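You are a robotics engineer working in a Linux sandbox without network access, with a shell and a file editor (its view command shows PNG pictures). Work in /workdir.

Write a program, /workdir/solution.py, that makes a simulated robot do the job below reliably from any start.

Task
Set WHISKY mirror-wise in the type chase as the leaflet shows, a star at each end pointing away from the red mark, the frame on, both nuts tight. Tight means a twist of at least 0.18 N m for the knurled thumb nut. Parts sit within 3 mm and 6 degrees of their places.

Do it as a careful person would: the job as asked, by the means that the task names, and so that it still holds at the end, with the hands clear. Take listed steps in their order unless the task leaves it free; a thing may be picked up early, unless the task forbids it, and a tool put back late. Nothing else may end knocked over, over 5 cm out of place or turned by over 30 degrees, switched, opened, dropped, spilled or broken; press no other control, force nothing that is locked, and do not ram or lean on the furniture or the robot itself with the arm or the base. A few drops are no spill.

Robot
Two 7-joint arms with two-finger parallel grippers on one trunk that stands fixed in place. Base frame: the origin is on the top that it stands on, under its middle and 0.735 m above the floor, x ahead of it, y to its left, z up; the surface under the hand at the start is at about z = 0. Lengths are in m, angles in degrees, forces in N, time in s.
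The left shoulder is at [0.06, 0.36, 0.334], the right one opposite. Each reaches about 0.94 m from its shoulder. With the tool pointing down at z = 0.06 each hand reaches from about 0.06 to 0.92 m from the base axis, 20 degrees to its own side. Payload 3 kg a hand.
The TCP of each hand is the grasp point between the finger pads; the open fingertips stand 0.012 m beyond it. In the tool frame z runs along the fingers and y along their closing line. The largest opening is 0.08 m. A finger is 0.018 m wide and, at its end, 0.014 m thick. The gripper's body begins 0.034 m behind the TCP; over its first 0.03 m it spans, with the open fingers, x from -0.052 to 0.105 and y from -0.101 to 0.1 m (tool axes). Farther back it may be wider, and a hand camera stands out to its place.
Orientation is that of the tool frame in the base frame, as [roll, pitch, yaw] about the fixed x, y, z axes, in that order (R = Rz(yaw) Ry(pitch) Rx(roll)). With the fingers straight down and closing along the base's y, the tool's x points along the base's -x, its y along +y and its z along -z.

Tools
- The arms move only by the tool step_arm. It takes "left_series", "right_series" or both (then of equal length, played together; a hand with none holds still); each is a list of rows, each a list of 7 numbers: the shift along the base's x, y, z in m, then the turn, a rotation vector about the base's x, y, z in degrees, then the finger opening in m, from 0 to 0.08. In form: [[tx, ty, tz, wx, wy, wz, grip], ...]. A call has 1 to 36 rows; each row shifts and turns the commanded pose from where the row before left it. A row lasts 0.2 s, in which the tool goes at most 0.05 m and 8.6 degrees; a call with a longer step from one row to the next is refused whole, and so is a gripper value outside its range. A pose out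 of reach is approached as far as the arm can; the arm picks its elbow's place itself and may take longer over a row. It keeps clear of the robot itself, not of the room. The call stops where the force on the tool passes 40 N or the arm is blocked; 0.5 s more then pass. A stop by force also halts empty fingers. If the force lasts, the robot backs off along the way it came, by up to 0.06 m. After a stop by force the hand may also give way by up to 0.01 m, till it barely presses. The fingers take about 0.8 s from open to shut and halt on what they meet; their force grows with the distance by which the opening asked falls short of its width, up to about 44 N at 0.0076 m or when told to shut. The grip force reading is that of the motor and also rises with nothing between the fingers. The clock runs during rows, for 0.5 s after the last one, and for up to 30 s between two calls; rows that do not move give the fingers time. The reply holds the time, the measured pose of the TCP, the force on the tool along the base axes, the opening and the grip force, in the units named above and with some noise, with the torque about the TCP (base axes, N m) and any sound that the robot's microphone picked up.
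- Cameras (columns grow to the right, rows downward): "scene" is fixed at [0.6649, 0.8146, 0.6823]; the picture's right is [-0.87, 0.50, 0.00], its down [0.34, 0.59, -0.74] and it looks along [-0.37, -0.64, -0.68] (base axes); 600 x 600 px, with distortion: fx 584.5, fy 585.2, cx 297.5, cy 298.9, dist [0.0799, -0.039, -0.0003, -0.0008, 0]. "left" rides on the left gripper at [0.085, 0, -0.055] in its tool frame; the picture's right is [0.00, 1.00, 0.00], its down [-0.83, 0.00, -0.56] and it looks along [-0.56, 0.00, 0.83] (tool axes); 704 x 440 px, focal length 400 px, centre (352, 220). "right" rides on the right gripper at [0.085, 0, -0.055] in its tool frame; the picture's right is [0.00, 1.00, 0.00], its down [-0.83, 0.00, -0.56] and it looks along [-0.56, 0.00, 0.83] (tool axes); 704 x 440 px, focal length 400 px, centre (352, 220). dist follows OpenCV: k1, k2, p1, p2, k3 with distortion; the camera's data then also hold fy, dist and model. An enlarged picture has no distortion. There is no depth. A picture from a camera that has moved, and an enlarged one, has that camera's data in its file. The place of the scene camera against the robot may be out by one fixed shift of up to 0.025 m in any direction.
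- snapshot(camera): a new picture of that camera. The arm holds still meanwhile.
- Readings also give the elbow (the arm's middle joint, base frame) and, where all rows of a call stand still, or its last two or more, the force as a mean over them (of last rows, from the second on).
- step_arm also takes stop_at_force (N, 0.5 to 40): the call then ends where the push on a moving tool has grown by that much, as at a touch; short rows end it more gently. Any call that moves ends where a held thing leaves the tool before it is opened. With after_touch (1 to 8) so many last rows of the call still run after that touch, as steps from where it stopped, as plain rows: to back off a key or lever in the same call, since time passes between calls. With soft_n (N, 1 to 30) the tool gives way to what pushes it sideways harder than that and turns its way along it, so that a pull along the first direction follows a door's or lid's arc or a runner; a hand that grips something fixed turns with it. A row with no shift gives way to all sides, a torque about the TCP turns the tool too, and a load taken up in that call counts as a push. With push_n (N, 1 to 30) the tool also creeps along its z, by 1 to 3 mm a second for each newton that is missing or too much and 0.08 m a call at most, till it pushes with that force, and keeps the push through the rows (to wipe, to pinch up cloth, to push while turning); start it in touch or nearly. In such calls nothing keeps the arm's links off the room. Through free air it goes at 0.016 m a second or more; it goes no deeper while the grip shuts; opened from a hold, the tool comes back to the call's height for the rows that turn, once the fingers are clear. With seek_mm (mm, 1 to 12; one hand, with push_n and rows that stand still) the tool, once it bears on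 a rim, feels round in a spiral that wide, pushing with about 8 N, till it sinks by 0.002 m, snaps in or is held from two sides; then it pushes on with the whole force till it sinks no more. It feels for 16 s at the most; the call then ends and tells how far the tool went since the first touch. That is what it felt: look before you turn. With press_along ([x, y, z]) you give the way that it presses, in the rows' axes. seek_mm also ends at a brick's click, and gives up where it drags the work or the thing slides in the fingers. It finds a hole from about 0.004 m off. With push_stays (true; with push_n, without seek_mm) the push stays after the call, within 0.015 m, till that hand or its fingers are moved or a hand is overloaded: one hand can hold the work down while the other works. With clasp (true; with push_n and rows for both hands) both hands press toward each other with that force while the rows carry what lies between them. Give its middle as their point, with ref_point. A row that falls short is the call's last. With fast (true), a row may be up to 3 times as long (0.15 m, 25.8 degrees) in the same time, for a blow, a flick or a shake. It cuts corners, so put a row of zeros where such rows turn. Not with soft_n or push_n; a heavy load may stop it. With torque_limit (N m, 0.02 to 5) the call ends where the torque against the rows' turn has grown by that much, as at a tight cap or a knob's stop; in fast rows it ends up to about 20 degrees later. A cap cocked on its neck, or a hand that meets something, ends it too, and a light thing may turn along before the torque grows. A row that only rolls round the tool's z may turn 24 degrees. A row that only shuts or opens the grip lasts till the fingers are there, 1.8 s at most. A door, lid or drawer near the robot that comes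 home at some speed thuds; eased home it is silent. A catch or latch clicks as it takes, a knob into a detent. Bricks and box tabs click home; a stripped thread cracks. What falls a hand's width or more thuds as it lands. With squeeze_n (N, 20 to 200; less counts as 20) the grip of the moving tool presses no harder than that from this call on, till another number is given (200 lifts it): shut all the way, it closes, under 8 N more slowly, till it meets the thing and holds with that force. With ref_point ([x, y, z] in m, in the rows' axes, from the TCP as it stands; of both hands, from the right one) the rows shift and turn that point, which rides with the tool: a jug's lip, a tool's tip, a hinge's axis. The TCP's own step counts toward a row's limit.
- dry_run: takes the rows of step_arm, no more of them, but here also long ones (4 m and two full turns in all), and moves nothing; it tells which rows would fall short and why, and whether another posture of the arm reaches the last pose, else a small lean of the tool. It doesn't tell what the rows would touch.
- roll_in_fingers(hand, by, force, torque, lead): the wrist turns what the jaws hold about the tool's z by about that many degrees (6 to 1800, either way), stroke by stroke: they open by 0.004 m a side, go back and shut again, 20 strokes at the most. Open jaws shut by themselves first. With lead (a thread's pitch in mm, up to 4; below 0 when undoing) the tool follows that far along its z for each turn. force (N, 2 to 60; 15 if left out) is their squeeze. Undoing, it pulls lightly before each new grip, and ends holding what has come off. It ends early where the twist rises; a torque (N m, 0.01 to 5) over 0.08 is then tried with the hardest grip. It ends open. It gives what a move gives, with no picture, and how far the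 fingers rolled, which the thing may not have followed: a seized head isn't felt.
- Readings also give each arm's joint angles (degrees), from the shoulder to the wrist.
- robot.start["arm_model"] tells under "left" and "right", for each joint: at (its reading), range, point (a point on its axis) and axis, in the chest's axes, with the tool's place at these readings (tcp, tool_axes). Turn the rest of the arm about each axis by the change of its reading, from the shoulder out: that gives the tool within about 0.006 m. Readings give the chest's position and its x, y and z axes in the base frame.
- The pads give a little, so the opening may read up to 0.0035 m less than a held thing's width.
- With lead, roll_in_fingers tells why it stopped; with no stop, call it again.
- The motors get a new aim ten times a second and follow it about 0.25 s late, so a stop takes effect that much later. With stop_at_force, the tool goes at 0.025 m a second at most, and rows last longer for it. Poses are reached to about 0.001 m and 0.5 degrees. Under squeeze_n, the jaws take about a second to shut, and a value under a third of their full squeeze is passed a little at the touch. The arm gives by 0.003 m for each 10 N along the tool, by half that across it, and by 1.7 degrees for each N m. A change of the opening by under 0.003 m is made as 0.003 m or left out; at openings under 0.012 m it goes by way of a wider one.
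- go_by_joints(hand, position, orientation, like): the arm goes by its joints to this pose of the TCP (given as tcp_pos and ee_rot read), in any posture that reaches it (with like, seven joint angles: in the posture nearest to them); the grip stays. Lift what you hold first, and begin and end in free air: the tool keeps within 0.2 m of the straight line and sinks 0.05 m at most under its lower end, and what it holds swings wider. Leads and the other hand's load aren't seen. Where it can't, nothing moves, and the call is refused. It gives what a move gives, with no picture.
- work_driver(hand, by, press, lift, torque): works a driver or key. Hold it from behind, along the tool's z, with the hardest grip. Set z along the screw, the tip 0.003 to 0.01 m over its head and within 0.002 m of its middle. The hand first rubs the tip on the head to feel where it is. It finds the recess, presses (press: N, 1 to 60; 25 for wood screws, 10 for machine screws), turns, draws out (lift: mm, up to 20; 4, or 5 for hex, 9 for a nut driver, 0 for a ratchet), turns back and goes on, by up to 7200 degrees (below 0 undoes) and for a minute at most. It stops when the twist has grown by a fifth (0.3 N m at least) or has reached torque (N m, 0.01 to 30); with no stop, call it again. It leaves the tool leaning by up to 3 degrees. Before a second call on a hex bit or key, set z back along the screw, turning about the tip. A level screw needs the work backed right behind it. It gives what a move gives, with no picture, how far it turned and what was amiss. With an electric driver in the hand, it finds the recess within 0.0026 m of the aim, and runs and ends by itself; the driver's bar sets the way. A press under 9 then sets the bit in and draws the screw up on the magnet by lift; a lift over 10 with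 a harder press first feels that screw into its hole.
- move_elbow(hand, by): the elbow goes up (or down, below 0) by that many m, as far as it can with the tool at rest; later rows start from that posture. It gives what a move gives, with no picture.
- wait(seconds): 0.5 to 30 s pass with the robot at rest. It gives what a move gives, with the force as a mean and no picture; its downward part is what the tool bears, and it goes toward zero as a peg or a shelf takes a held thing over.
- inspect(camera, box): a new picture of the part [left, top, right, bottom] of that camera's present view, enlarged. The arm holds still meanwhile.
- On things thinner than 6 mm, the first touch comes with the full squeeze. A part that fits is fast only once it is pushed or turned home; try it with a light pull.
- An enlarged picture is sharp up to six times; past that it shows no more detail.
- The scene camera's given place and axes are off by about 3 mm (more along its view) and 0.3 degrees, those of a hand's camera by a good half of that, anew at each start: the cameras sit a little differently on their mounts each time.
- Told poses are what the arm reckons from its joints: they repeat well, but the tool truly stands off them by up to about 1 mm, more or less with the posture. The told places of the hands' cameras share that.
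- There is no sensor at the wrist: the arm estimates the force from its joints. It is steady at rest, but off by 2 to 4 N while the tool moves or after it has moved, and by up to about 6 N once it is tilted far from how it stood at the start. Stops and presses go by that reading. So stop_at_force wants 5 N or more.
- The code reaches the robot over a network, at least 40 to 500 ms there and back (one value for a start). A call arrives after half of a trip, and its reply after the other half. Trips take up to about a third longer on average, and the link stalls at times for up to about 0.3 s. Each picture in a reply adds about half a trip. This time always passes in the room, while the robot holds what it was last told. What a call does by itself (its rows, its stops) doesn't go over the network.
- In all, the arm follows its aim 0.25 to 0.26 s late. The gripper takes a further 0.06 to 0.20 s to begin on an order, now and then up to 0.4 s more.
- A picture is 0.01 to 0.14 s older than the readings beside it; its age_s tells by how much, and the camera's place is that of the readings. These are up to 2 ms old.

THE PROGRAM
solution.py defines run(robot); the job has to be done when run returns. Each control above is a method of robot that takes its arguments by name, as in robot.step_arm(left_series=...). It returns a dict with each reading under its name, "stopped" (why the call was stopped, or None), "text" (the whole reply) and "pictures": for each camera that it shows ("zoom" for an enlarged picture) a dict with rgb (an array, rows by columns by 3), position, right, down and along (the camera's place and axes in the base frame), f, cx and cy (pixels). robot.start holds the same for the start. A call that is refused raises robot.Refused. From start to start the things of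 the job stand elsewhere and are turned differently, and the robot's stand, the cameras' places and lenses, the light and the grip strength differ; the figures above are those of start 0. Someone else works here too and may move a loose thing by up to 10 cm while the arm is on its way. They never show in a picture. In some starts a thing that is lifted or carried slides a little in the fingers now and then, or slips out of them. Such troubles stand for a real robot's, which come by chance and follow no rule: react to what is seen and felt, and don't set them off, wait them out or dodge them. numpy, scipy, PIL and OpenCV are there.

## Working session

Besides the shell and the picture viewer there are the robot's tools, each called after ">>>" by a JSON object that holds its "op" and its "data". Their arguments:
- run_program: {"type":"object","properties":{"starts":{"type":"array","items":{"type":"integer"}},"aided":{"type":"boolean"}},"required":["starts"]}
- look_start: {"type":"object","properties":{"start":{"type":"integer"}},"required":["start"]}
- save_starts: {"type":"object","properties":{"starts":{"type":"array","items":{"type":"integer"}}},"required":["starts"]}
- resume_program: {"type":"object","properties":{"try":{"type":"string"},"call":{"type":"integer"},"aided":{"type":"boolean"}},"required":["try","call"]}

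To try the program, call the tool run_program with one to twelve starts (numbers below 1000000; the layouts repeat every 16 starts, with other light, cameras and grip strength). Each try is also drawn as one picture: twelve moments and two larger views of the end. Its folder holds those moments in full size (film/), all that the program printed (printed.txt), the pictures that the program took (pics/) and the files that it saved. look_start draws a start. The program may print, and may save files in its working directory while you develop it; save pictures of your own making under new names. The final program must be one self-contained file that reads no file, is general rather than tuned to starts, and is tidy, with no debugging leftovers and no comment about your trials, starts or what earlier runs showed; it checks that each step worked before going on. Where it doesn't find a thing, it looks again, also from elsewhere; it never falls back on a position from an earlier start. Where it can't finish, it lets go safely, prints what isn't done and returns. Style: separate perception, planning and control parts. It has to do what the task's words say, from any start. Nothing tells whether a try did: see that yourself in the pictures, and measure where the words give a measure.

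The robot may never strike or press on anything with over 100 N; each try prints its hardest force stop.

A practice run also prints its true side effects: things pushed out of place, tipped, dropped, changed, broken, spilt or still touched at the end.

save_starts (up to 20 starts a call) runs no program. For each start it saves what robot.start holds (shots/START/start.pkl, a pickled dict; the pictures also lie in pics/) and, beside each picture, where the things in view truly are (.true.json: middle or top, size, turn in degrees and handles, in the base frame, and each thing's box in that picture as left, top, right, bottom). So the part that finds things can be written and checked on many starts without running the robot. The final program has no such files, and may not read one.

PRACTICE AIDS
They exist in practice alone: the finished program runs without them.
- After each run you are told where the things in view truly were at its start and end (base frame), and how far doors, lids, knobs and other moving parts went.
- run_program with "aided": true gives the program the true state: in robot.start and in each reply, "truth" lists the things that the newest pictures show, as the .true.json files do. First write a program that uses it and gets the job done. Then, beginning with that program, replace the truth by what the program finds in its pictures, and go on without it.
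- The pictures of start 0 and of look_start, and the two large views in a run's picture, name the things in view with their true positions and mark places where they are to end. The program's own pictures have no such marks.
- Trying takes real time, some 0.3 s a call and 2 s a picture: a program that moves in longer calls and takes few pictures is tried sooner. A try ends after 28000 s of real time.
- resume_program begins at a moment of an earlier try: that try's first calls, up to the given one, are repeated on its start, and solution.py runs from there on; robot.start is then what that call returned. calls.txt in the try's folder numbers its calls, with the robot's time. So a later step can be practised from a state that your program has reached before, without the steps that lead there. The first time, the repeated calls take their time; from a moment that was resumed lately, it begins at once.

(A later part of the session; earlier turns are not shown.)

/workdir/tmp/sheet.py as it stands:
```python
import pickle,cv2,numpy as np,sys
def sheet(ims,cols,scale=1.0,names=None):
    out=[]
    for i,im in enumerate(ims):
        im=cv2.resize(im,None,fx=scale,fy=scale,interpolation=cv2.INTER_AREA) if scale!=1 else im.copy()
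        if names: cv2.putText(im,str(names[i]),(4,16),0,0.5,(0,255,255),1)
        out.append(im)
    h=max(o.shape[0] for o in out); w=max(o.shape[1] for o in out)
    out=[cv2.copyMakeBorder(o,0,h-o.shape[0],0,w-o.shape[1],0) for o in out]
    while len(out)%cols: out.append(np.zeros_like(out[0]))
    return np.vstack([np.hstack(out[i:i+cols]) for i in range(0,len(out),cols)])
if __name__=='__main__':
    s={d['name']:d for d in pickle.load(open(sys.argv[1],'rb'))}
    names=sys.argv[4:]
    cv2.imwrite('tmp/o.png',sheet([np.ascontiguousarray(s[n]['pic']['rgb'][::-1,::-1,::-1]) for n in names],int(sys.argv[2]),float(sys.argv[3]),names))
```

View /workdir/tmp/o.png

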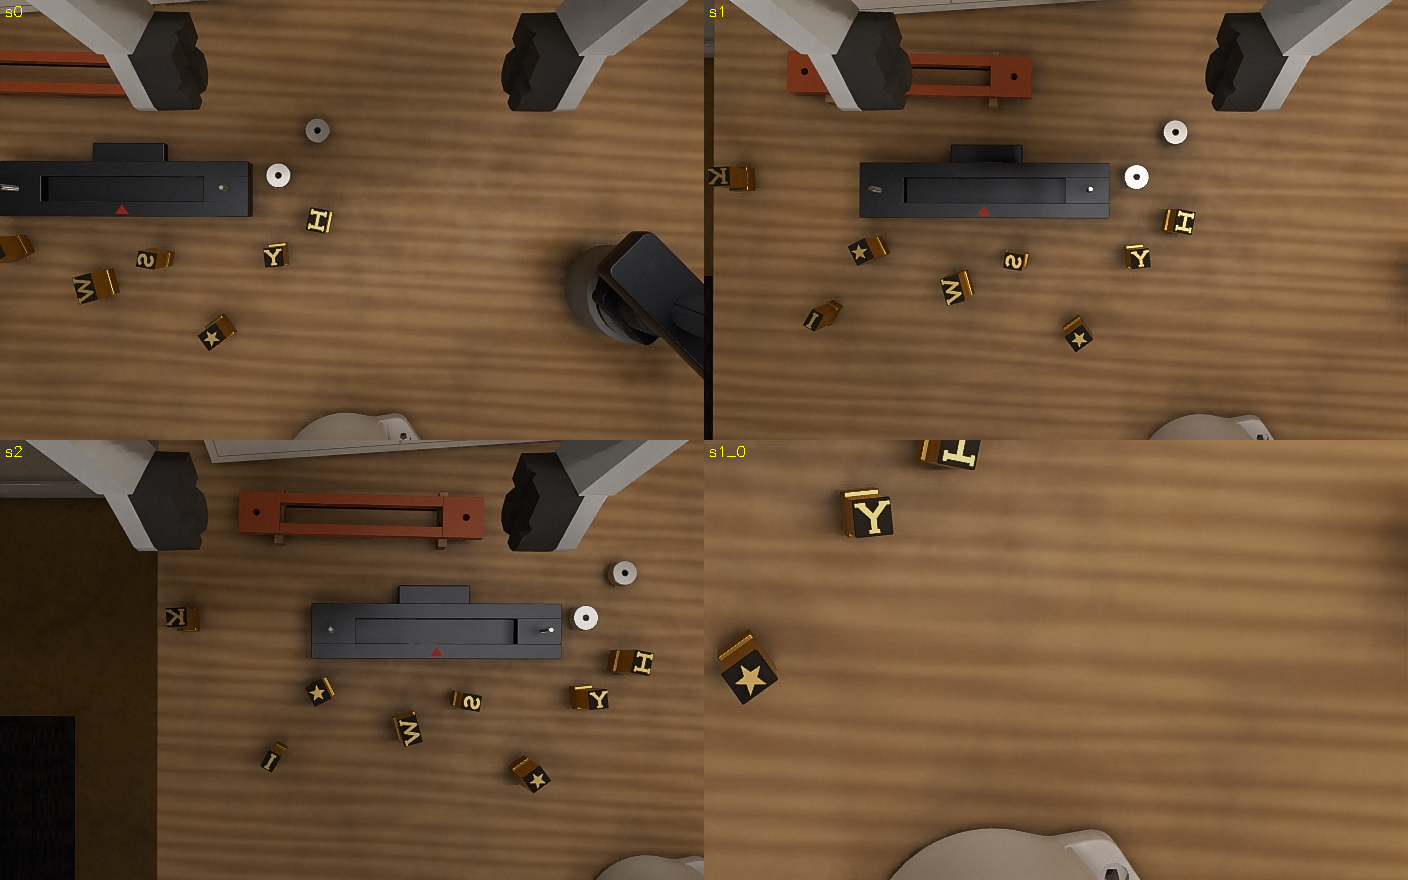

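View /workdir/tmp/leaf.png

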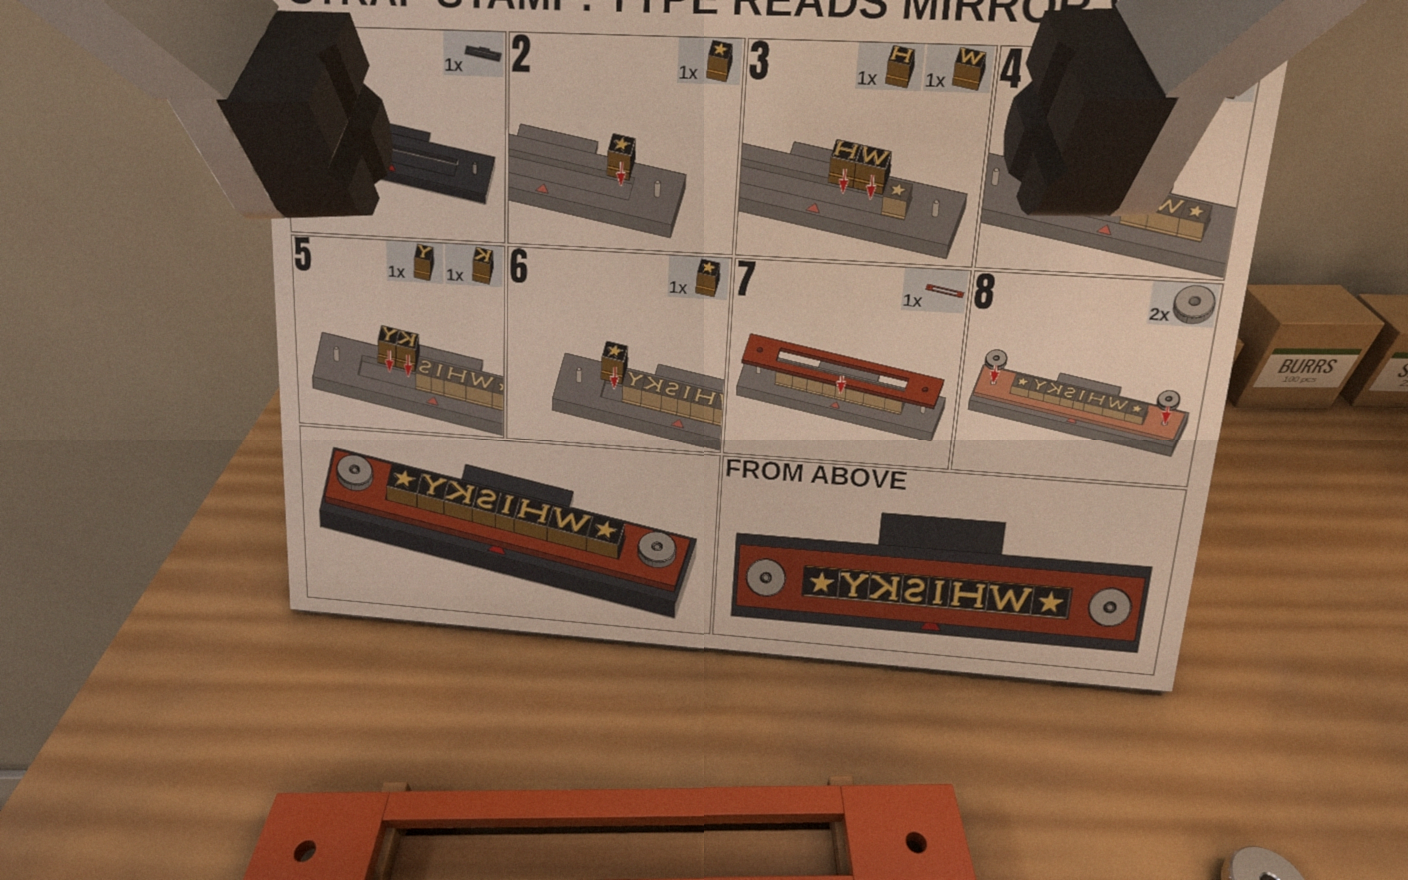

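```bash
cd /workdir && python3 - <<'E'
import pickle
for r in ['004_start0','005_start0','006_start0','009_start3']:
    s=pickle.load(open(f'runs/{r}/saved.pkl','rb'))
    print(r,[d['name'] for d in s])
E
python3 tmp/sheet.py runs/005_start0/saved.pkl 3 0.7 around held0 over over1 in1 in2; cp tmp/o.png tmp/o1.png; cat tmp/fing2.py
```

```text
004_start0 ['v0', 'v0_0', 'v0_1', 'v0_2', 'v0_3', 'v1', 'v1_0', 'v1_1', 'v1_2', 'v1_3', 'v2', 'v2_0', 'v2_1', 'v2_2', 'v2_3', 'v3', 'v3_0', 'v3_1', 'v3_2', 'v3_3', 'v4', 'v4_0', 'v4_1', 'v4_2', 'v4_3', 'v5', 'v5_0', 'v5_1', 'v5_2', 'v5_3', 't0', 't0_0', 't0_1', 't1', 't1_0', 't1_1', 't2', 't2_0', 't2_1', 't3', 't3_0', 't3_1', 't4', 't4_0', 't4_1', 't5', 't5_0', 't5_1', 'n0', 'n0_0', 'n1', 'n1_0']
005_start0 ['shut', 'around', 'held0', 'over', 'over1', 'in1', 'in2', 'after']
006_start0 ['f0', 'f1', 'f2', 'f3', 'f4', 'n0', 'n1', 'n2', 'n3', 'n4', 'n5', 'n6']
009_start3 ['g_s', 'h0', 'h0z', 'h1', 'h1z']
import sys; sys.path.insert(0,'tmp')
from ba import *
from sheet import sheet
from scipy.sparse import lil_matrix
obs=[]
def add(p,tcp,rot,w,g):
    c=camof(p); R=Rot.from_euler('xyz',rot,degrees=True).as_matrix()
    obs.append(dict(img=cv2.GaussianBlur(p['rgb'].astype(np.float32),(0,0),0.8),c=(R.T@(c[0]-tcp),R.T@c[1])+c[2:],w=w*500,g=g,pic=p))
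for s in range(32):
    d=pickle.load(open(f'shots/{s}/start.pkl','rb'))
    for h in('left','right'): add(d['pictures'][h],d[h+'_tcp_pos'],d[h+'_ee_rot'],d[h+'_width'],(s,h))
print('mount',np.mean([o['c'][0] for o in obs],0),np.std([o['c'][0] for o in obs],0),np.mean([o['c'][1][:,2] for o in obs],0),np.std([o['c'][1][:,2] for o in obs],0),set(o['c'][2] for o in obs))
for s in(1,6):
    for d in pickle.load(open(f'runs/008_start{s}/saved.pkl','rb')):
        if d['name'] in('f80','f50','f25'): add(d['pic'],d['tcp'],d['rot'],d['width'],(s,'left'))
groups=sorted({o['g'] for o in obs})
def model(q,w):
    a,b,zt,c0,c1,b2=q; S=[]
    for s in(-1,1):
        S+=[seg([a,s*(w+b),-2],[a,s*(w+b),11],10,0),seg([a,s*(w+2),zt],[a,s*(w+9),zt],8,0),seg([a,s*(w+c0),-5],[a,s*(w+c1),-13],6,0),seg([a,s*(w+b2),0],[a,s*(w+b2),9],5,0)]
    S=np.vstack(S); S[:,:3]*=1e-3; return S
x=np.r_[8.8,10,12.5,10.5,15.5,15,np.zeros(3*len(groups))]
def cam(x,o):
    i=6+3*groups.index(o['g']); return (o['c'][0]+x[i:i+3]*1e-3,)+o['c'][1:]
for rad in(2.5,2,1.2,0.7,0.5):
    O=[search(o['img'],cam(x,o),model(x[:6],o['w']),rad) for o in obs]
    def res(x): return np.r_[np.concatenate([(((proj(cam(x,o),model(x[:6],o['w'])[:,:3])-uv)*n).sum(1)*sc)*ok for o,(uv,n,ok,sc) in zip(obs,O)]),x[6:]*0.03]
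    sp=lil_matrix((58*len(obs)+len(x)-6,len(x))); sp[:58*len(obs),:6]=1
    for k,o in enumerate(obs): i=6+3*groups.index(o['g']); sp[58*k:58*k+58,i:i+3]=1
    for k in range(len(x)-6): sp[58*len(obs)+k,6+k]=1
    r=least_squares(res,x,loss='cauchy',f_scale=rad/5,jac_sparsity=sp,max_nfev=30,x_scale='jac',tr_options=dict(atol=1e-10,btol=1e-10)); x=r.x
    H=x[6:].reshape(-1,3); print(rad,np.round(x[:6],2),np.median(abs(r.fun)),H.mean(0).round(2),H.std(0).round(2))
print('start0 left',H[groups.index((0,'left'))],'BA said (tool axes)',obs[0]['c'][1]@[-0.94,0.86,0.33])
print(np.round(np.median(abs(r.fun[:58*len(obs)].reshape(-1,29)),0),2))
cv2.imwrite('tmp/o.png',sheet([draw(obs[i],cam(x,obs[i]),model(x[:6],obs[i]['w'])) for i in(-1,-3)],2))
np.set_printoptions(linewidth=200,suppress=True)
for k in list(range(0,12))+[64,65,66,67,68,69]:
    o=obs[k]; print(o['g'],o['w'],np.round(o['c'][0]*1e3,2),'he',np.round(H[groups.index(o['g'])],2),'true',np.round(o['c'][0]*1e3+H[groups.index(o['g'])],2))
D={d['name']:d for d in pickle.load(open('runs/005_start0/saved.pkl','rb'))}
for n in('around','held0'):
    d=D[n]; add(d['pic'],d['tcp'],d['rot'],0.0399 if n=='around' else 0.0198,(0,'left')); print(np.round(obs[-1]['c'][0]*1e3,2))
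cv2.imwrite('tmp/o.png',sheet([draw(obs[i],cam(x,obs[i]),model(x[:6],obs[i]['w'])) for i in(-1,-2,0,1)],2))
```

View /workdir/tmp/o1.png

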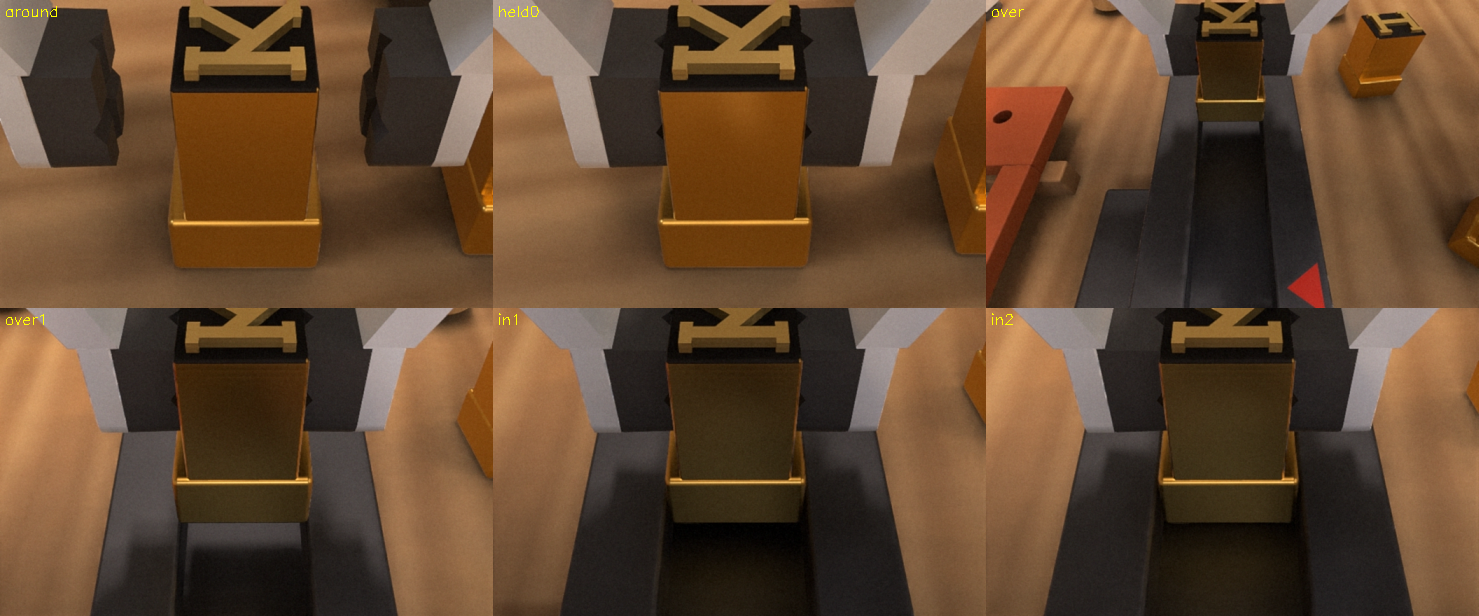

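```bash
cd /workdir && ls runs/006_start0 runs/006_start0/pics | head -40; cat runs/006_start0/pics/*.json | head -c 900; echo; cat runs/006_start0/calls.txt | tail -30; cat runs/006_start0/printed.txt | tail -40 | cut -c1-400; python3 - <<'E'
import json,glob,pickle
z={}
for s in range(32):
    for f in glob.glob(f'shots/{s}/pics/*.true.json'):
        d=json.load(open(f))
        d=d['things'] if isinstance(d,dict) and 'things' in d else d
        for t in d:
            z.setdefault(t['name'],set()).add(tuple(t.get('foot_top_z',[])))
print(z)
E
```

```text
runs/006_start0:
calls.txt
film
film.png
pics
printed.txt
saved.pkl
solution.py

runs/006_start0/pics:
000_left.json
000_left.png
000_right.json
000_right.png
000_scene.json
000_scene.png
169_left.json
169_left.png
172_left.json
172_left.png
180_left.json
180_left.png
181_zoom.json
181_zoom.png
184_left.json
184_left.png
193_zoom.json
193_zoom.png
202_zoom.json
202_zoom.png
205_zoom.json
205_zoom.png
208_zoom.json
208_zoom.png
211_zoom.json
211_zoom.png
214_zoom.json
214_zoom.png
217_zoom.json
217_zoom.png
{"position": [0.3027, 0.5142, 0.344], "right": [-0.0005, 1.0, -0.0019], "down": [0.8277, 0.0015, 0.5611], "along": [0.5611, -0.0013, -0.8277], "f": 399.7, "cx": 352.0, "cy": 220.0, "age_s": 0.096}{"position": [0.454, 0.0433, 0.3961], "right": [0.0054, 1.0, 0.0031], "down": [0.8277, -0.0062, 0.5611], "along": [0.5611, -0.0004, -0.8278], "f": 399.7, "cx": 352.0, "cy": 220.0, "age_s": 0.073}{"position": [0.6649, 0.8146, 0.6823], "right": [-0.8676, 0.4972, 0.0], "down": [0.3362, 0.5867, -0.7367], "along": [-0.3663, -0.6392, -0.6762], "f": 584.5, "cx": 297.5, "cy": 298.9, "fy": 585.2, "dist": [0.0799, -0.039, -0.0003, -0.0008, 0], "model": "radial", "age_s": 0.079}{"position": [0.5528, 0.266, 0.0809], "right": [0.707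, -0.7072, -0.0007], "down": [-0.5818, -0.5823, 0.568], "along": [-0.4021, -0.4012, -0.8231], "f": 399.7, "cx": 352.0, "cy": 220.0, "age_s": 0.073}{"position": [0.5529, 0.2661, 0.
151 223.9 s step_arm
152 225.5 s wait
153 225.6 s snapshot
154 227.4 s step_arm
155 228.7 s step_arm
156 231.2 s step_arm
157 233.8 s step_arm
158 234.7 s step_arm
159 235.7 s step_arm
160 236.9 s step_arm
161 237.0 s inspect
162 238.4 s step_arm
163 240.0 s wait
164 241.6 s step_arm
165 242.8 s step_arm
166 243.8 s step_arm
167 244.8 s step_arm
168 245.8 s step_arm
169 245.9 s inspect
170 249.3 s step_arm
171 250.9 s wait
172 251.0 s inspect
173 316.2 s roll_in_fingers
174 316.2 s inspect
175 379.1 s roll_in_fingers
176 379.2 s inspect
177 453.2 s roll_in_fingers
178 453.3 s inspect
179 529.1 s roll_in_fingers
180 529.2 s inspect
C 0.17/0.20/0.23 0.24/0.20/0.23 0.34/0.00/0.41 0.24/0.30/0.27 0.24/0.10/0.27 0.26/0.30/0.53 0.41/0.30/0.33 0.67/0.10/0.33 0.37/0.60/0.26
D 0.44/0.50/0.16 0.14/0.20/0.16 0.14/0.30/0.16 0.14/0.30/0.16 0.14/0.30/0.34 0.14/0.30/0.34 0.14/0.30/0.16 0.14/0.30/0.16 0.14/0.30/0.16
D 0.60/0.10/0.21 0.18/0.10/0.16 0.12/0.10/0.16 0.12/0.10/0.16 0.18/0.00/0.44 0.18/0.00/0.16 0.18/0.00/0.16 0.18/0.00/0.16 0.18/0.00/0.34
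D 0.48/0.20/0.19 0.34/0.00/0.16 0.34/0.10/0.16 0.34/0.10/0.16 0.34/0.10/0.16 0.34/0.10/0.16 0.97/0.00/0.56 0.19/0.00/0.34 0.38/0.20/0.16
move 204.1 [492.3 204.6  87.4] [180.0, -0.2, 45.5] [-0.5, -0.7, 0.3] 0.02 0.06 0.1 None
move 206.1 [493.3 206.   26.8] [179.8, -0.1, 45.4] [-0.8, -0.4, 0.9] 0.1 0.06 0.0 None
A 0.87/0.20/0.22 0.76/0.10/0.22
step [0 0 0] 209.7 [492.6 205.4  26.8] [180.0, 0.3, 45.0] [0.2, 0.9, 1.1] 0.01 0.0435 44.1 None
step [ 0  0 45] 211.4 [492.4 205.2  71.9] [180.0, 0.3, 45.0] [-0.2, -0.3, -1.4] -0.13 0.0435 43.6 None
wait 213.0 [492.5 205.2  71.8] [180.0, 0.3, 45.0] [-0.2, -0.4, -1.4] -0.13 0.0435 44.0 None
move 214.9 [393.2 244.4  71.5] [180.0, -0.3, 45.0] [-0.4, 0.0, -0.3] -0.1 0.0435 43.8 None
move 215.9 [391.4 244.3  64.4] [179.9, 0.2, 44.5] [-0.2, 1.0, -1.4] -0.01 0.0435 43.5 None
A 0.69/0.40/0.26 0.69/0.60/0.26 0.33/0.10/0.26 0.47/0.40/0.33
step [  0   0 -32] 223.9 [392.  244.1  34.8] [179.9, -0.1, 44.6] [0.0, 0.9, 4.6] 0.09 0.0435 43.7 None
wait 225.5 [392.2 244.1  34.8] [-179.9, -0.2, 44.6] [-3.5, 1.8, 6.9] -0.02 0.0435 44.2 None
step [0 0 0] 227.4 [392.2 244.1  34.8] [180.0, -0.2, 44.6] [-0.6, 0.7, 0.4] 0.03 0.0597 0.1 None
step [ 0  0 50] 228.7 [391.5 244.1  82.1] [180.0, -0.3, 44.6] [0.5, 0.4, -0.1] 0.0 0.0597 0.1 None
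move 231.2 [314.5  41.2  75.9] [-179.7, 0.2, 44.9] [-2.3, 0.6, 1.1] 0.0 0.0447 0.1 None
move 233.8 [313.9  40.9  16. ] [179.9, 0.1, 44.4] [-0.2, 0.0, -0.1] 0.03 0.0447 0.0 None
A 0.14/0.00/0.28 0.14/0.00/0.28
step [0 0 0] 236.9 [313.9  40.9  15.9] [179.9, 0.1, 44.9] [0.0, -1.1, 0.1] 0.02 0.0255 44.5 None
step [ 0  0 60] 238.4 [313.5  41.8  76.4] [-180.0, 0.1, 45.0] [0.2, -0.9, -0.8] 0.11 0.0255 43.9 None
wait 240.0 [313.7  41.6  76.1] [-180.0, 0.1, 44.9] [0.2, -0.9, -0.7] 0.1 0.0255 43.7 None
move 241.6 [311.8 164.   74.9] [179.9, 0.0, 44.5] [0.3, -1.9, -0.4] -0.08 0.0255 43.6 None
move 242.8 [311.8 165.2  65.4] [179.9, 0.0, 44.4] [0.3, 0.6, 1.5] 0.01 0.0255 44.2 None
A 0.36/0.40/0.26 0.46/0.00/0.28 0.36/0.00/0.28
step [  0   0 -12] 249.3 [311.7 164.8  52.5] [-179.6, 0.2, 44.4] [-1.1, 1.8, -1.9] -0.05 0.0255 43.9 stopped in row 12 (left hand): the force on the tool changed by as much as was asked; the commanded pose now lies on the row's line, as far along as the tool got
wait 250.9 [311.7 164.8  52.5] [-179.6, 0.2, 44.4] [-1.7, 2.3, -1.6] -0.04 0.0255 44.4 None
roll 316.2 [311.3 165.3  51. ] [-179.5, 0.4, -96.3] [-0.5, -0.5, 0.4] 0.03 0.0408 0.0 None
['clock: 316.2', 'fingers rolled: 1040.0', 'strokes: 7'] {'stopped': None, 'clock': 316.2, 'fingers rolled': 1040.0, 'strokes': 7, 'pictures': {}}
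[{'name': 'orange clamp frame', 'centre': [0.392, 0.244, 0.026], 'size': [0.264, 0.044, 0.008], 'yaw': -135.0, 'tilt': 0, 'foot_top_z': [0.022, 0.03]}, {'name': 'knurled thumb nut', 'centre': [0.311, 0.165, 0.04], 'size': [0.027, 0.027, 0.013], 'yaw': -112.0, 'tilt': 0, 'foot_top_z': [0.034, 0.047]}, {'name': 'knurled thumb nut', 'centre': [0.209, 0.161, 0.007], 'size': [0.027, 0.027, 0.013], 'yaw
roll 379.1 [310.5 166.4  50.1] [-179.4, -0.3, -97.4] [-1.1, -0.2, 1.6] 0.02 0.0408 0.0 None
['clock: 379.1', 'fingers rolled: 900.0', 'strokes: 6'] {'stopped': None, 'clock': 379.1, 'fingers rolled': 900.0, 'strokes': 6, 'pictures': {}}
[{'name': 'orange clamp frame', 'centre': [0.391, 0.245, 0.026], 'size': [0.264, 0.044, 0.008], 'yaw': -136.0, 'tilt': 0, 'foot_top_z': [0.022, 0.03]}, {'name': 'knurled thumb nut', 'centre': [0.31, 0.166, 0.038], 'size': [0.027, 0.027, 0.013], 'yaw': 68.0, 'tilt': 0, 'foot_top_z': [0.031, 0.044]}, {'name': 'knurled thumb nut', 'centre': [0.209, 0.161, 0.007], 'size': [0.027, 0.027, 0.013], 'yaw':
roll 453.2 [309.8 166.6  51. ] [-179.9, 0.0, 149.1] [-1.2, -0.6, 1.0] 0.04 0.0402 0.1 the twist at the wrist rose to the torque asked for
['clock: 453.2', 'fingers rolled: 653.0', 'strokes: 8', 'stopped: the twist at the wrist rose to the torque asked for'] {'stopped': 'the twist at the wrist rose to the torque asked for', 'clock': 453.2, 'fingers rolled': 653.0, 'strokes': 8, 'pictures': {}}
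[{'name': 'orange clamp frame', 'centre': [0.391, 0.245, 0.026], 'size': [0.264, 0.044, 0.008], 'yaw': -136.0, 'tilt': 0, 'foot_top_z': [0.022, 0.03]}, {'name': 'knurled thumb nut', 'centre': [0.309, 0.167, 0.036], 'size': [0.027, 0.027, 0.013], 'yaw': 14.0, 'tilt': 0, 'foot_top_z': [0.03, 0.043]}, {'name': 'knurled thumb nut', 'centre': [0.209, 0.161, 0.007], 'size': [0.027, 0.027, 0.013], 'yaw':
roll 529.1 [308.3 167.5  51.2] [180.0, 0.1, 146.1] [-0.4, -0.9, -0.5] 0.0 0.0396 0.0 None
['clock: 529.1', 'fingers rolled: 779.0', 'strokes: 8'] {'stopped': None, 'clock': 529.1, 'fingers rolled': 779.0, 'strokes': 8, 'pictures': {}}
[{'name': 'orange clamp frame', 'centre': [0.391, 0.245, 0.026], 'size': [0.264, 0.044, 0.008], 'yaw': -136.0, 'tilt': 0, 'foot_top_z': [0.022, 0.03]}, {'name': 'knurled thumb nut', 'centre': [0.309, 0.167, 0.036], 'size': [0.027, 0.027, 0.013], 'yaw': 11.0, 'tilt': 0, 'foot_top_z': [0.03, 0.043]}, {'name': 'knurled thumb nut', 'centre': [0.209, 0.161, 0.007], 'size': [0.027, 0.027, 0.013], 'yaw':
{'steel type chase': {(0.0, 0.043)}, 'brass star type': {(0.0, 0.038)}, 'brass letter k type': {(0.0, 0.038)}, 'brass letter s type': {(0.0, 0.038)}, 'brass letter i type': {(0.0, 0.038)}, 'brass letter h type': {(0.0, 0.038)}, 'brass letter w type': {(0.0, 0.038)}, 'orange clamp frame': {(0.014, 0.022)}, 'knurled thumb nut': {(0.0, 0.013)}, 'strap stamp leaflet': {(0.0, 0.265)}, 'frame rest': {(0.0, 0.014)}, 'brass letter y type': {(0.0, 0.038)}, 'small carton of rivets': {(0.0, 0.05)}, 'small carton of burrs': {(0.0, 0.066)}, 'small carton of snaps': {(0.0, 0.058)}}
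```

```bash
cd /workdir && python3 tmp/sheet.py runs/006_start0/saved.pkl 3 0.68 f0 f1 f2 f3 f4 n0 n1 n2 n3 n4 n5 n6; cp tmp/o.png tmp/o1.png; cat tmp/ba2.py | head -60; cat tmp/leafgeo.py
```

```text
import sys; sys.path.insert(0,'tmp')
from ba import *
from sheet import sheet
ALL=pickle.load(open('runs/004_start0/saved.pkl','rb'))
V=[d for d in ALL if d['name'][0]=='v' and '_' in d['name']]
P=dict(cx=400,cy=236,ca=-135.3,L=135,W=30,H=21.5,pl=87.5,pw=14,oy=11,sx=113,sz=43,sr=2.0,fx=493,fy=205,fa=-134.6,fl=132,fw=22,fz=22,wl=88,ww=11,hx=113,hr=3.9)
def model(Q,cam):
    g=type('g',(),Q)
    A=np.vstack([rect(-g.L,g.L,-g.W,g.W,g.H),rect(-g.pl,g.pl,-g.pw,g.pw,g.H),circ(g.sx,0,g.sz,g.sr),circ(-g.sx,0,g.sz,g.sr)])
    A[:,1]-=g.oy
    B=np.vstack([rect(-g.fl,g.fl,-g.fw,g.fw,g.fz),rect(-g.wl,g.wl,-g.ww,g.ww,g.fz),circ(g.hx,0,g.fz,g.hr),circ(-g.hx,0,g.fz,g.hr)])
    return np.vstack([place(A,g.cx,g.cy,g.ca),place(B,g.fx,g.fy,g.fa)])
Q,he,C=fit(V,model,P,[k for k in P if k not in('oy','fl','fz')],[2,1.2,0.6],he=np.array([-1,.5,-1.5,2,1.4,4.3,0]))
pickle.dump((Q,he),open('tmp/ba1.pkl','wb'))
# types
V=[d for d in ALL if d['name'][0]=='t' and '_' in d['name']]
def tmodel(w,bd,fd,zt,zf,x,y,a,cam):
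    c=(cam*1e3-[x,y,0])@Rz(a); S=[rect(-w,w,-bd,bd,zt,8,8)]
    for s in(-1,1):
        if s*c[0]>w+20: S+= [seg([s*w,-fd,0.3],[s*w,fd,0.3]),seg([s*w,-fd,0],[s*w,-fd,zf],5),seg([s*w,fd,0],[s*w,fd,zf],5),seg([s*w,-bd,zf],[s*w,bd,zf])]
        if s*c[1]>fd+20: S+= [seg([-w,s*fd,0.3],[w,s*fd,0.3]),seg([-w,s*bd,zf],[-w,s*bd,zt],8),seg([w,s*bd,zf],[w,s*bd,zt],8)]
    return place(np.vstack(S),x,y,a)
def model2(Q,cam):
    g=type('g',(),Q)
    return np.vstack([tmodel(g.wk,g.bd,g.fd,g.zt,g.zf,g.kx,g.ky,g.ka,cam),tmodel(g.ws,g.bd,g.fd,g.zt,g.zf,g.sx,g.sy,g.sa,cam)])
P=dict(wk=11,ws=11.5,bd=10,fd=13,zt=36.4,zf=11,kx=464,ky=443,ka=121,sx=423,sy=412,sa=-149)
Q,he,C=fit(V,model2,P,list(P),[1.5,1.0,0.6,0.4],he=he,fixhe=True,prior_v=0.5)
idx=[2,4,6,8,11,0]
cv2.imwrite('tmp/o.png',sheet([draw(V[i],C[i],model2(Q,C[i][0])) for i in idx],3,0.7,[V[i]['name'] for i in idx]))
import sys,json; sys.path.insert(0,'tmp')
from ba import *
from sheet import sheet
ims=[]
for s in range(16):
    T={t['name']:t for t in json.load(open(f'shots/{s}/pics/000_scene.true.json'))['things']}
    L=T['strap stamp leaflet']; F=T['orange clamp frame']; C=T['steel type chase']
    Rl=Rz(L['yaw']); Rf=Rz(F['yaw']); Rc=Rz(C['yaw'])
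    cor=[(np.array(F['centre'])+Rf@[x,0.1,0]-L['centre'])@Rl for x in(-0.03,0.03)]
    cc=[(np.array(C['centre'])+Rc@[x,0.089,0]-L['centre'])@Rl for x in(-0.14,0.14)]
    print(s,'hand corner beyond leaflet foot line (mm)',np.round([(c[1]+0.0965)*1e3 for c in cor]),'x',np.round(cor[0][0],3),'| chase',np.round([(c[1]+0.0965)*1e3 for c in cc]), '| frame in chase', np.round((np.array(F['centre'])-C['centre'])@Rc*1e3))
    if s in(1,6):
        d=pickle.load(open(f'shots/{s}/start.pkl','rb')); p=d['pictures']['scene']; im=np.ascontiguousarray(p['rgb'][...,::-1])
        S=np.vstack([seg([x,-96.5,0],[x,37.5,265],20,0) for x in(-210,210)]+[seg([-210,-96.5,0],[210,-96.5,0],20,0),seg([-210,37.5,265],[210,37.5,265],20,0)])
        S=place(S,L['centre'][0]*1e3,L['centre'][1]*1e3,L['yaw'])[:,:3]
        c=camof(p); uv,_=cv2.projectPoints((S-c[0])@c[1],np.zeros(3),np.zeros(3),np.array([[p['f'],0,p['cx']],[0,p['fy'],p['cy']],[0,0,1]]),p['dist'])
        for u in uv[:,0]: cv2.circle(im,(int(u[0]),int(u[1])),1,(0,255,0),-1)
        ims.append(im)
cv2.imwrite('tmp/o.png',sheet(ims,2))
```

View /workdir/tmp/o1.png

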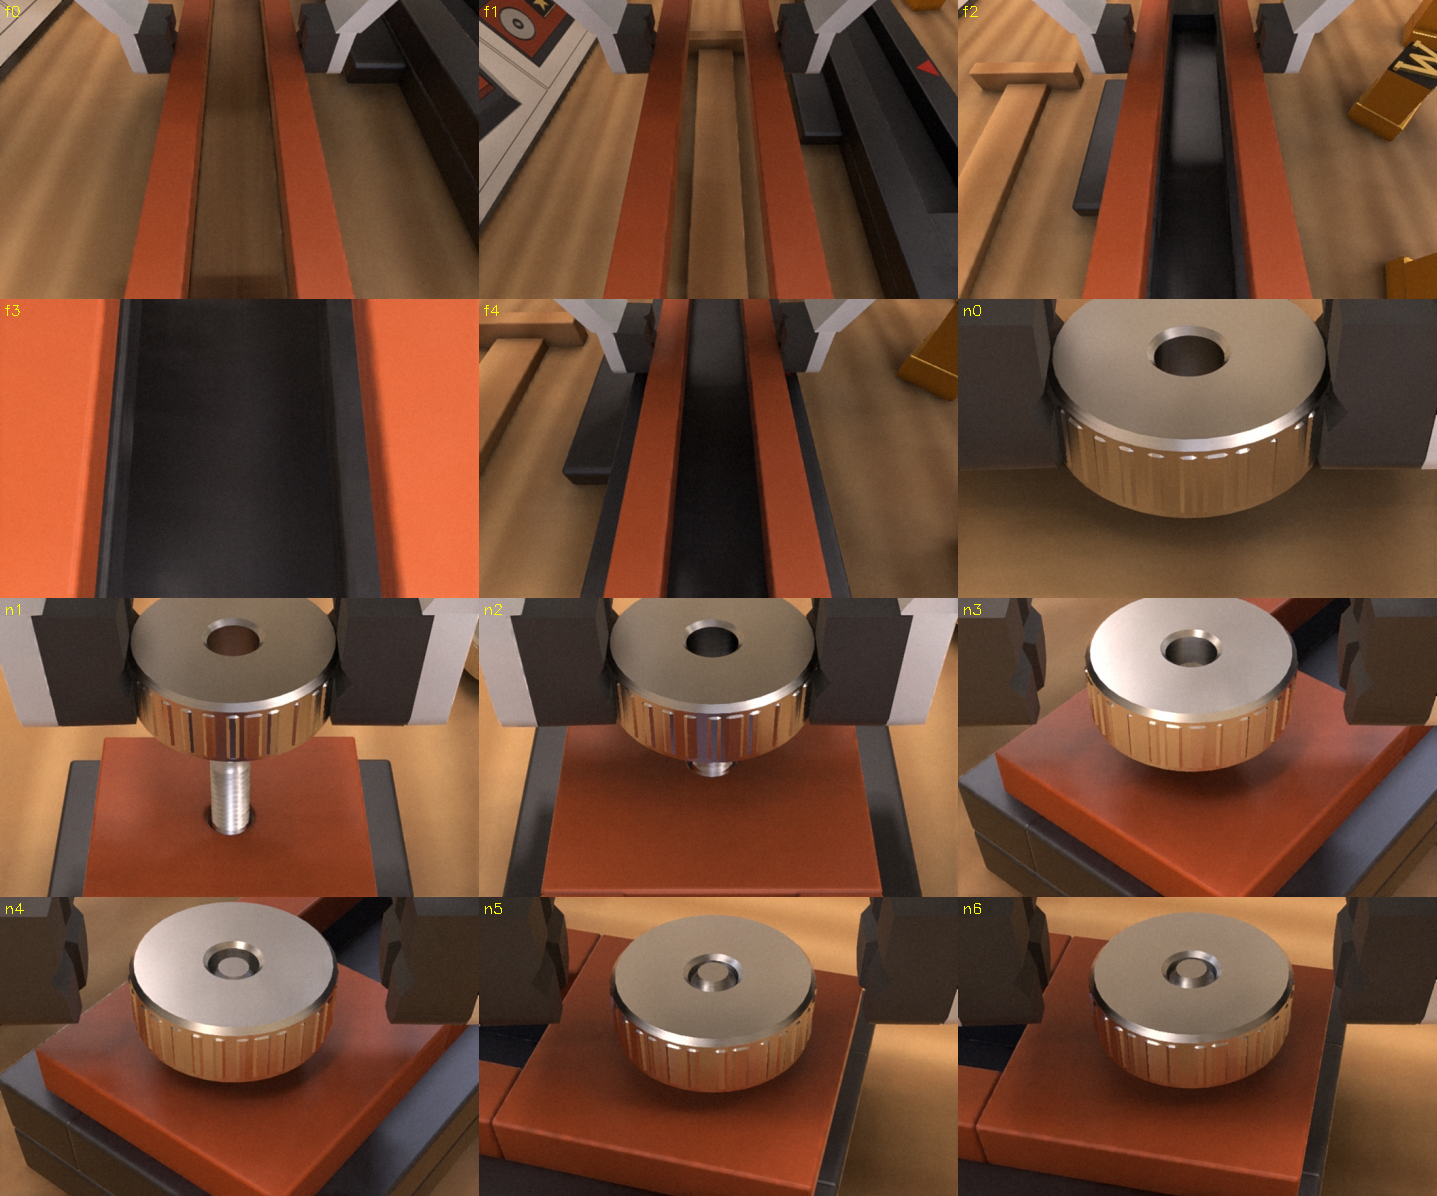

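```bash
mkdir -p /workdir/src && cd /workdir
cat > build.py <<'E'
import sys,glob
parts=[open(f).read().rstrip('\n')+'\n' for f in sorted(glob.glob('/workdir/src/[a-e]_*.py'))]
src='\n\n'.join(parts)
open('/workdir/tmp/sol.py','w').write(src)
for extra in sys.argv[1:]:
    src+='\n\n'+open(f'/workdir/src/{extra}.py').read()
open('/workdir/solution.py','w').write(src)
compile(src,'solution.py','exec')
print('built',len(src.splitlines()),'lines')
E
cat > src/a_head.py <<'E'
"""Set WHISKY mirror-wise in the type chase, put the frame on and tighten both nuts.

The file has five parts: geometry, perception, planning, control and the job itself.
Lengths are in mm and angles in degrees, except where the robot is spoken to. A pose is a
4 x 4 matrix. A part's origin is the middle of its underside. The chase's y axis points away
from the red mark, and a type's y axis points to the top of its glyph.
"""
from collections import namedtuple
from dataclasses import dataclass
from functools import lru_cache
from itertools import product

import cv2
import numpy as np
from scipy.spatial.transform import Rotation

# ======================================================================================
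# Geometry
# ======================================================================================

CHASE = (270.0, 60.0, 22.0)
POCKET = (174.6, 28.0)
POCKET_FLOOR = 10.5
TAB = (80.0, 22.0)
STUD_X, STUD_TOP = 113.0, 43.0
FRAME = (264.0, 44.0, 8.0)
WINDOW = (176.0, 22.0)
FRAME_HOLE = 3.85
REST = (190.0, 60.0, 14.0)
NUT_RADIUS, NUT_HEIGHT, NUT_PITCH = 12.8, 13.0, 1.0
TYPE_WIDTH = {"star": 23.0, "W": 29.0, "H": 24.5, "I": 14.0, "S": 17.0, "K": 21.5, "Y": 20.0}
BODY_DEPTH, BODY_TOP, GLYPH_TOP = 20.0, 36.0, 38.0
FOOT_DEPTH, FOOT_TOP = 26.0, 11.0
LEAFLET_WIDTH, LEAFLET_LENGTH, LEAFLET_LEAN = 420.0, 320.0, 35.0

# The leaflet's order of setting: from right to left as seen from the red mark.
LINE = ("star", "W", "H", "I", "S", "K", "Y", "star")
SAME_UPSIDE_DOWN = ("H", "I", "S", "frame")


def mirrored(half):
    return half + [(-x, y) for x, y in reversed(half) if x != 0]


def half_turned(half):
    return half + [(-x, -y) for x, y in half]


# Outlines of the glyphs as they look on the types from above, counter-clockwise.
GLYPHS = {
    "star": mirrored([(0, -4.1), (5, -7.4), (3.3, -1.6), (8.1, 2.1), (2.1, 2.2), (0, 7.9)]),
    "W": mirrored([(0, 1.4), (4.1, -7.7), (5.1, -8.5), (6.3, -8.2), (6.8, -7.5), (12, 6.2),
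                   (13.5, 6.2), (13.5, 8), (8, 8), (8, 6.2), (8.8, 6.2), (5.3, -3.2),
                   (1.3, 5.5), (0.5, 6.3)]),
    "H": mirrored([(6.1, -1.5), (6.1, -6.2), (4.85, -6.2), (4.85, -8), (10.3, -8), (10.3, -6.2),
                   (9, -6.2), (9, 6.2), (10.3, 6.2), (10.3, 8), (4.85, 8), (4.85, 6.2),
                   (6.1, 6.2), (6.1, 1.5)]),
    "I": mirrored([(2.75, -8), (2.75, -6.2), (1.45, -6.2), (1.45, 6.2), (2.75, 6.2), (2.75, 8)]),
    "S": half_turned([(-0.3, 8.2), (-2, 8), (-3.6, 7.4), (-5.2, 6.1), (-5.7, 5.2), (-3.4, 3.6),
                      (-2.1, 4.9), (-0.2, 5.4), (1.1, 5.2), (2.9, 4.3), (3.2, 3.7), (3.2, 3),
                      (2, 1.8), (-2.1, 1.2), (-4.7, -0.2), (-5.9, -1.7), (-6.2, -3.7),
                      (-5.7, -5.4), (-3.8, -7.2), (-1.6, -8.1)]),
    "K": [(-9.8, 8), (-9.8, 6.2), (-7.9, 6.2), (-1, 1.1), (-8.2, -6.2), (-9.8, -6.2), (-9.8, -8),
          (-4.4, -8), (-4.3, -6.4), (1.5, -0.6), (4.6, -2.8), (4.6, -6.2), (3.3, -6.2), (3.3, -8),
          (8.8, -8), (8.8, -6.2), (7.5, -6.2), (7.5, 6.2), (8.8, 6.2), (8.8, 8), (3.3, 8),
          (3.3, 6.2), (4.6, 6.2), (4.6, 0.8), (-4.1, 6.8), (-4.4, 8)],
    "Y": mirrored([(2.75, -8), (2.75, -6.2), (1.5, -6.2), (1.5, -0.6), (7.4, 6.2), (9, 6.2),
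                   (9, 8), (3.6, 8), (3.6, 6.2), (0, 2.2)]),
}

# A box, given by its pose and by its lowest and highest corner in that pose's axes.
Box = namedtuple("Box", "pose low high")


@dataclass(eq=False)
class Part:
    """A thing of the job: a glyph's name, "nut", "frame", "chase", "rest" or "leaflet"."""
    kind: str
    pose: np.ndarray
    score: float = 1.0


def pose_of(x=0.0, y=0.0, z=0.0, roll=0.0, pitch=0.0, yaw=0.0):
    pose = np.eye(4)
    pose[:3, :3] = Rotation.from_euler("xyz", [roll, pitch, yaw], degrees=True).as_matrix()
    pose[:3, 3] = x, y, z
    return pose


def inverse(pose):
    return np.linalg.inv(pose)


def transform(pose, points):
    return np.asarray(points, float) @ pose[:3, :3].T + pose[:3, 3]


def raised(pose, height):
    return pose_of(z=height) @ pose


def yaw_of(pose):
    return np.degrees(np.arctan2(pose[1, 0], pose[0, 0]))


def tilt_of(pose):
    return np.degrees(np.arccos(np.clip(pose[2, 2], -1, 1)))


def wrap(angle):
    return (angle + 180.0) % 360.0 - 180.0


def apart(a, b):
    """Level distance between two poses."""
    return np.linalg.norm(a[:2, 3] - b[:2, 3])


def difference(start, end):
    """Shift and rotation vector, in the base's axes, that lead from one pose to another."""
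    turn = Rotation.from_matrix(end[:3, :3] @ start[:3, :3].T).as_rotvec(degrees=True)
    return np.r_[end[:3, 3] - start[:3, 3], turn]


def stepped(pose, step):
    """The pose after a shift and a rotation vector in the base's axes."""
    result = pose.copy()
    result[:3, :3] = Rotation.from_rotvec(step[3:], degrees=True).as_matrix() @ pose[:3, :3]
    result[:3, 3] += step[:3]
    return result


def block(pose, length, width, top, bottom=0.0, x=0.0, y=0.0):
    return Box(pose, np.array([x - length / 2, y - width / 2, bottom]),
               np.array([x + length / 2, y + width / 2, top]))


def boxes_of(part):
    """The room that a part takes up."""
    pose = part.pose
    if part.kind == "chase":
        return [block(pose, *CHASE), block(pose, *TAB, CHASE[2], y=(CHASE[1] + TAB[1]) / 2),
                block(pose, 6, 6, STUD_TOP, x=STUD_X), block(pose, 6, 6, STUD_TOP, x=-STUD_X)]
    if part.kind == "frame":
        rail, end = (FRAME[1] - WINDOW[1]) / 2, (FRAME[0] - WINDOW[0]) / 2
        return [box for side in (-1, 1) for box in (
            block(pose, FRAME[0], rail, FRAME[2], y=side * (FRAME[1] - rail) / 2),
            block(pose, end, FRAME[1], FRAME[2], x=side * (FRAME[0] - end) / 2))]
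    if part.kind == "rest":
        return [block(pose, REST[0], 20, REST[2])] + [
            block(pose, 12, REST[1], REST[2], x=side * (REST[0] / 2 - 6)) for side in (-1, 1)]
    if part.kind == "nut":
        return [block(pose, 2 * NUT_RADIUS, 2 * NUT_RADIUS, NUT_HEIGHT)]
    if part.kind == "leaflet":
        sheet = pose @ pose_of(roll=-LEAFLET_LEAN)
        return [block(sheet, LEAFLET_WIDTH, 150, LEAFLET_LENGTH, y=75)]
    width = TYPE_WIDTH[part.kind]
    return [block(pose, width, BODY_DEPTH, BODY_TOP), block(pose, width, FOOT_DEPTH, FOOT_TOP)]


def finger_boxes(tool, opening):
    """The room that the two fingers take up."""
    return [box for side in (-1, 1) for box in (
        block(tool, 18, 14, 12, -7, y=side * (opening / 2 + 7)),
        block(tool, 20, 20, -7, -20, y=side * (opening / 2 + 10)),
        block(tool, 21, 26, -20, -36, y=side * (opening / 2 + 13)))]
E
python3 - <<'E'
import sys; exec(open('/workdir/src/a_head.py').read())
for k,g in GLYPHS.items():
    p=np.array(g); print(k, 0.5*np.sum(p[:,0]*np.roll(p[:,1],-1)-p[:,1]*np.roll(p[:,0],-1)))
E
cat runs/008_start1/printed.txt | cut -c1-160
```

```text
star 86.80999999999999
W 171.59999999999997
H 147.76
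I 55.760000000000005
S 105.16999999999999
K 138.485
Y 92.25999999999999
right [ 0.42 -0.05  0.42] [0.4198, -0.0503, 0.4202] [32.7, -15.7, 7.2, 122.5, 2.1, 72.9, 19.2] None
right [ 0.28 -0.22  0.55] [0.2796, -0.2199, 0.5492] [33.8, -49.7, -0.6, 128.6, -0.7, 101.3, 3.4] None
left [0.42 0.35 0.25] [0.4197, 0.3498, 0.2491] [-6.0, -26.8, 8.1, 158.8, 5.0, 47.9, -47.2] None
left [0.42 0.35 0.25] [0.4202, 0.3501, 0.2506] [-6.0, -26.9, 8.0, 158.6, 4.9, 48.2, -47.2] None
left [0.42 0.35 0.25] [0.4202, 0.3501, 0.2506] [-6.0, -26.9, 8.0, 158.6, 4.9, 48.2, -47.2] None
left [0.42 0.35 0.25] [0.4201, 0.3501, 0.2499] [-6.2, -27.0, 8.3, 159.0, 4.8, 47.5, -46.6] None
left [0.289  0.123  0.3574] [0.2885, 0.123, 0.3568] [5.1, -21.1, 36.7, 130.7, 7.7, 100.7, -9.9] None
left [0.408  0.242  0.3574] [0.408, 0.2418, 0.3573] [-3.2, -13.3, 26.6, 126.5, -7.3, 96.8, -22.8] None
left [0.527  0.361  0.3574] [0.5273, 0.3604, 0.357] [-10.1, 2.0, 19.1, 111.6, -19.9, 95.0, -32.5] None
left [0.6682 0.4482 0.1451] [0.6671, 0.4481, 0.1452] [-14.2, 31.0, 15.6, 105.5, -47.3, 63.0, -48.8] None
left [0.4992 0.4859 0.1451] [0.4999, 0.4862, 0.1451] [-19.6, 9.7, 13.0, 137.8, -46.3, 52.7, -40.1] None
left [0.4093 0.3586 0.1451] [0.4092, 0.359, 0.145] [-9.8, -5.1, 21.8, 156.6, -42.0, 48.5, -38.0] None
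left [0.5069 0.3989 0.1451] [0.5073, 0.3983, 0.1453] [-13.0, 8.8, 17.6, 139.1, -46.7, 53.0, -39.4] None
left [0.45 0.45 0.35] [0.4497, 0.4502, 0.3497] [-22.8, -27.1, 8.9, 143.1, 4.4, 63.7, -16.9] None
left [0.33 0.66 0.45] [0.3298, 0.6603, 0.4498] [-42.4, -28.3, -4.6, 129.5, -2.2, 78.8, -6.0] None
right [0.2896 0.3773 0.1451] [0.2881, 0.2902, 0.2034] [65.0, 67.1, 17.0, 29.5, -12.3, 113.6, 9.9] None
right [0.3036 0.2733 0.1451] [0.3031, 0.2717, 0.1454] [65.7, 72.4, 12.0, 28.1, -10.9, 113.8, 1.2] None
right [0.3946 0.3693 0.1451] [0.3031, 0.2717, 0.1453] [65.7, 72.4, 12.0, 28.1, -10.9, 113.8, 1.2] None
right [0.2986 0.2143 0.1451] [0.2979, 0.2138, 0.1452] [56.8, 49.2, 16.4, 71.5, -11.5, 95.3, 4.4] None
```

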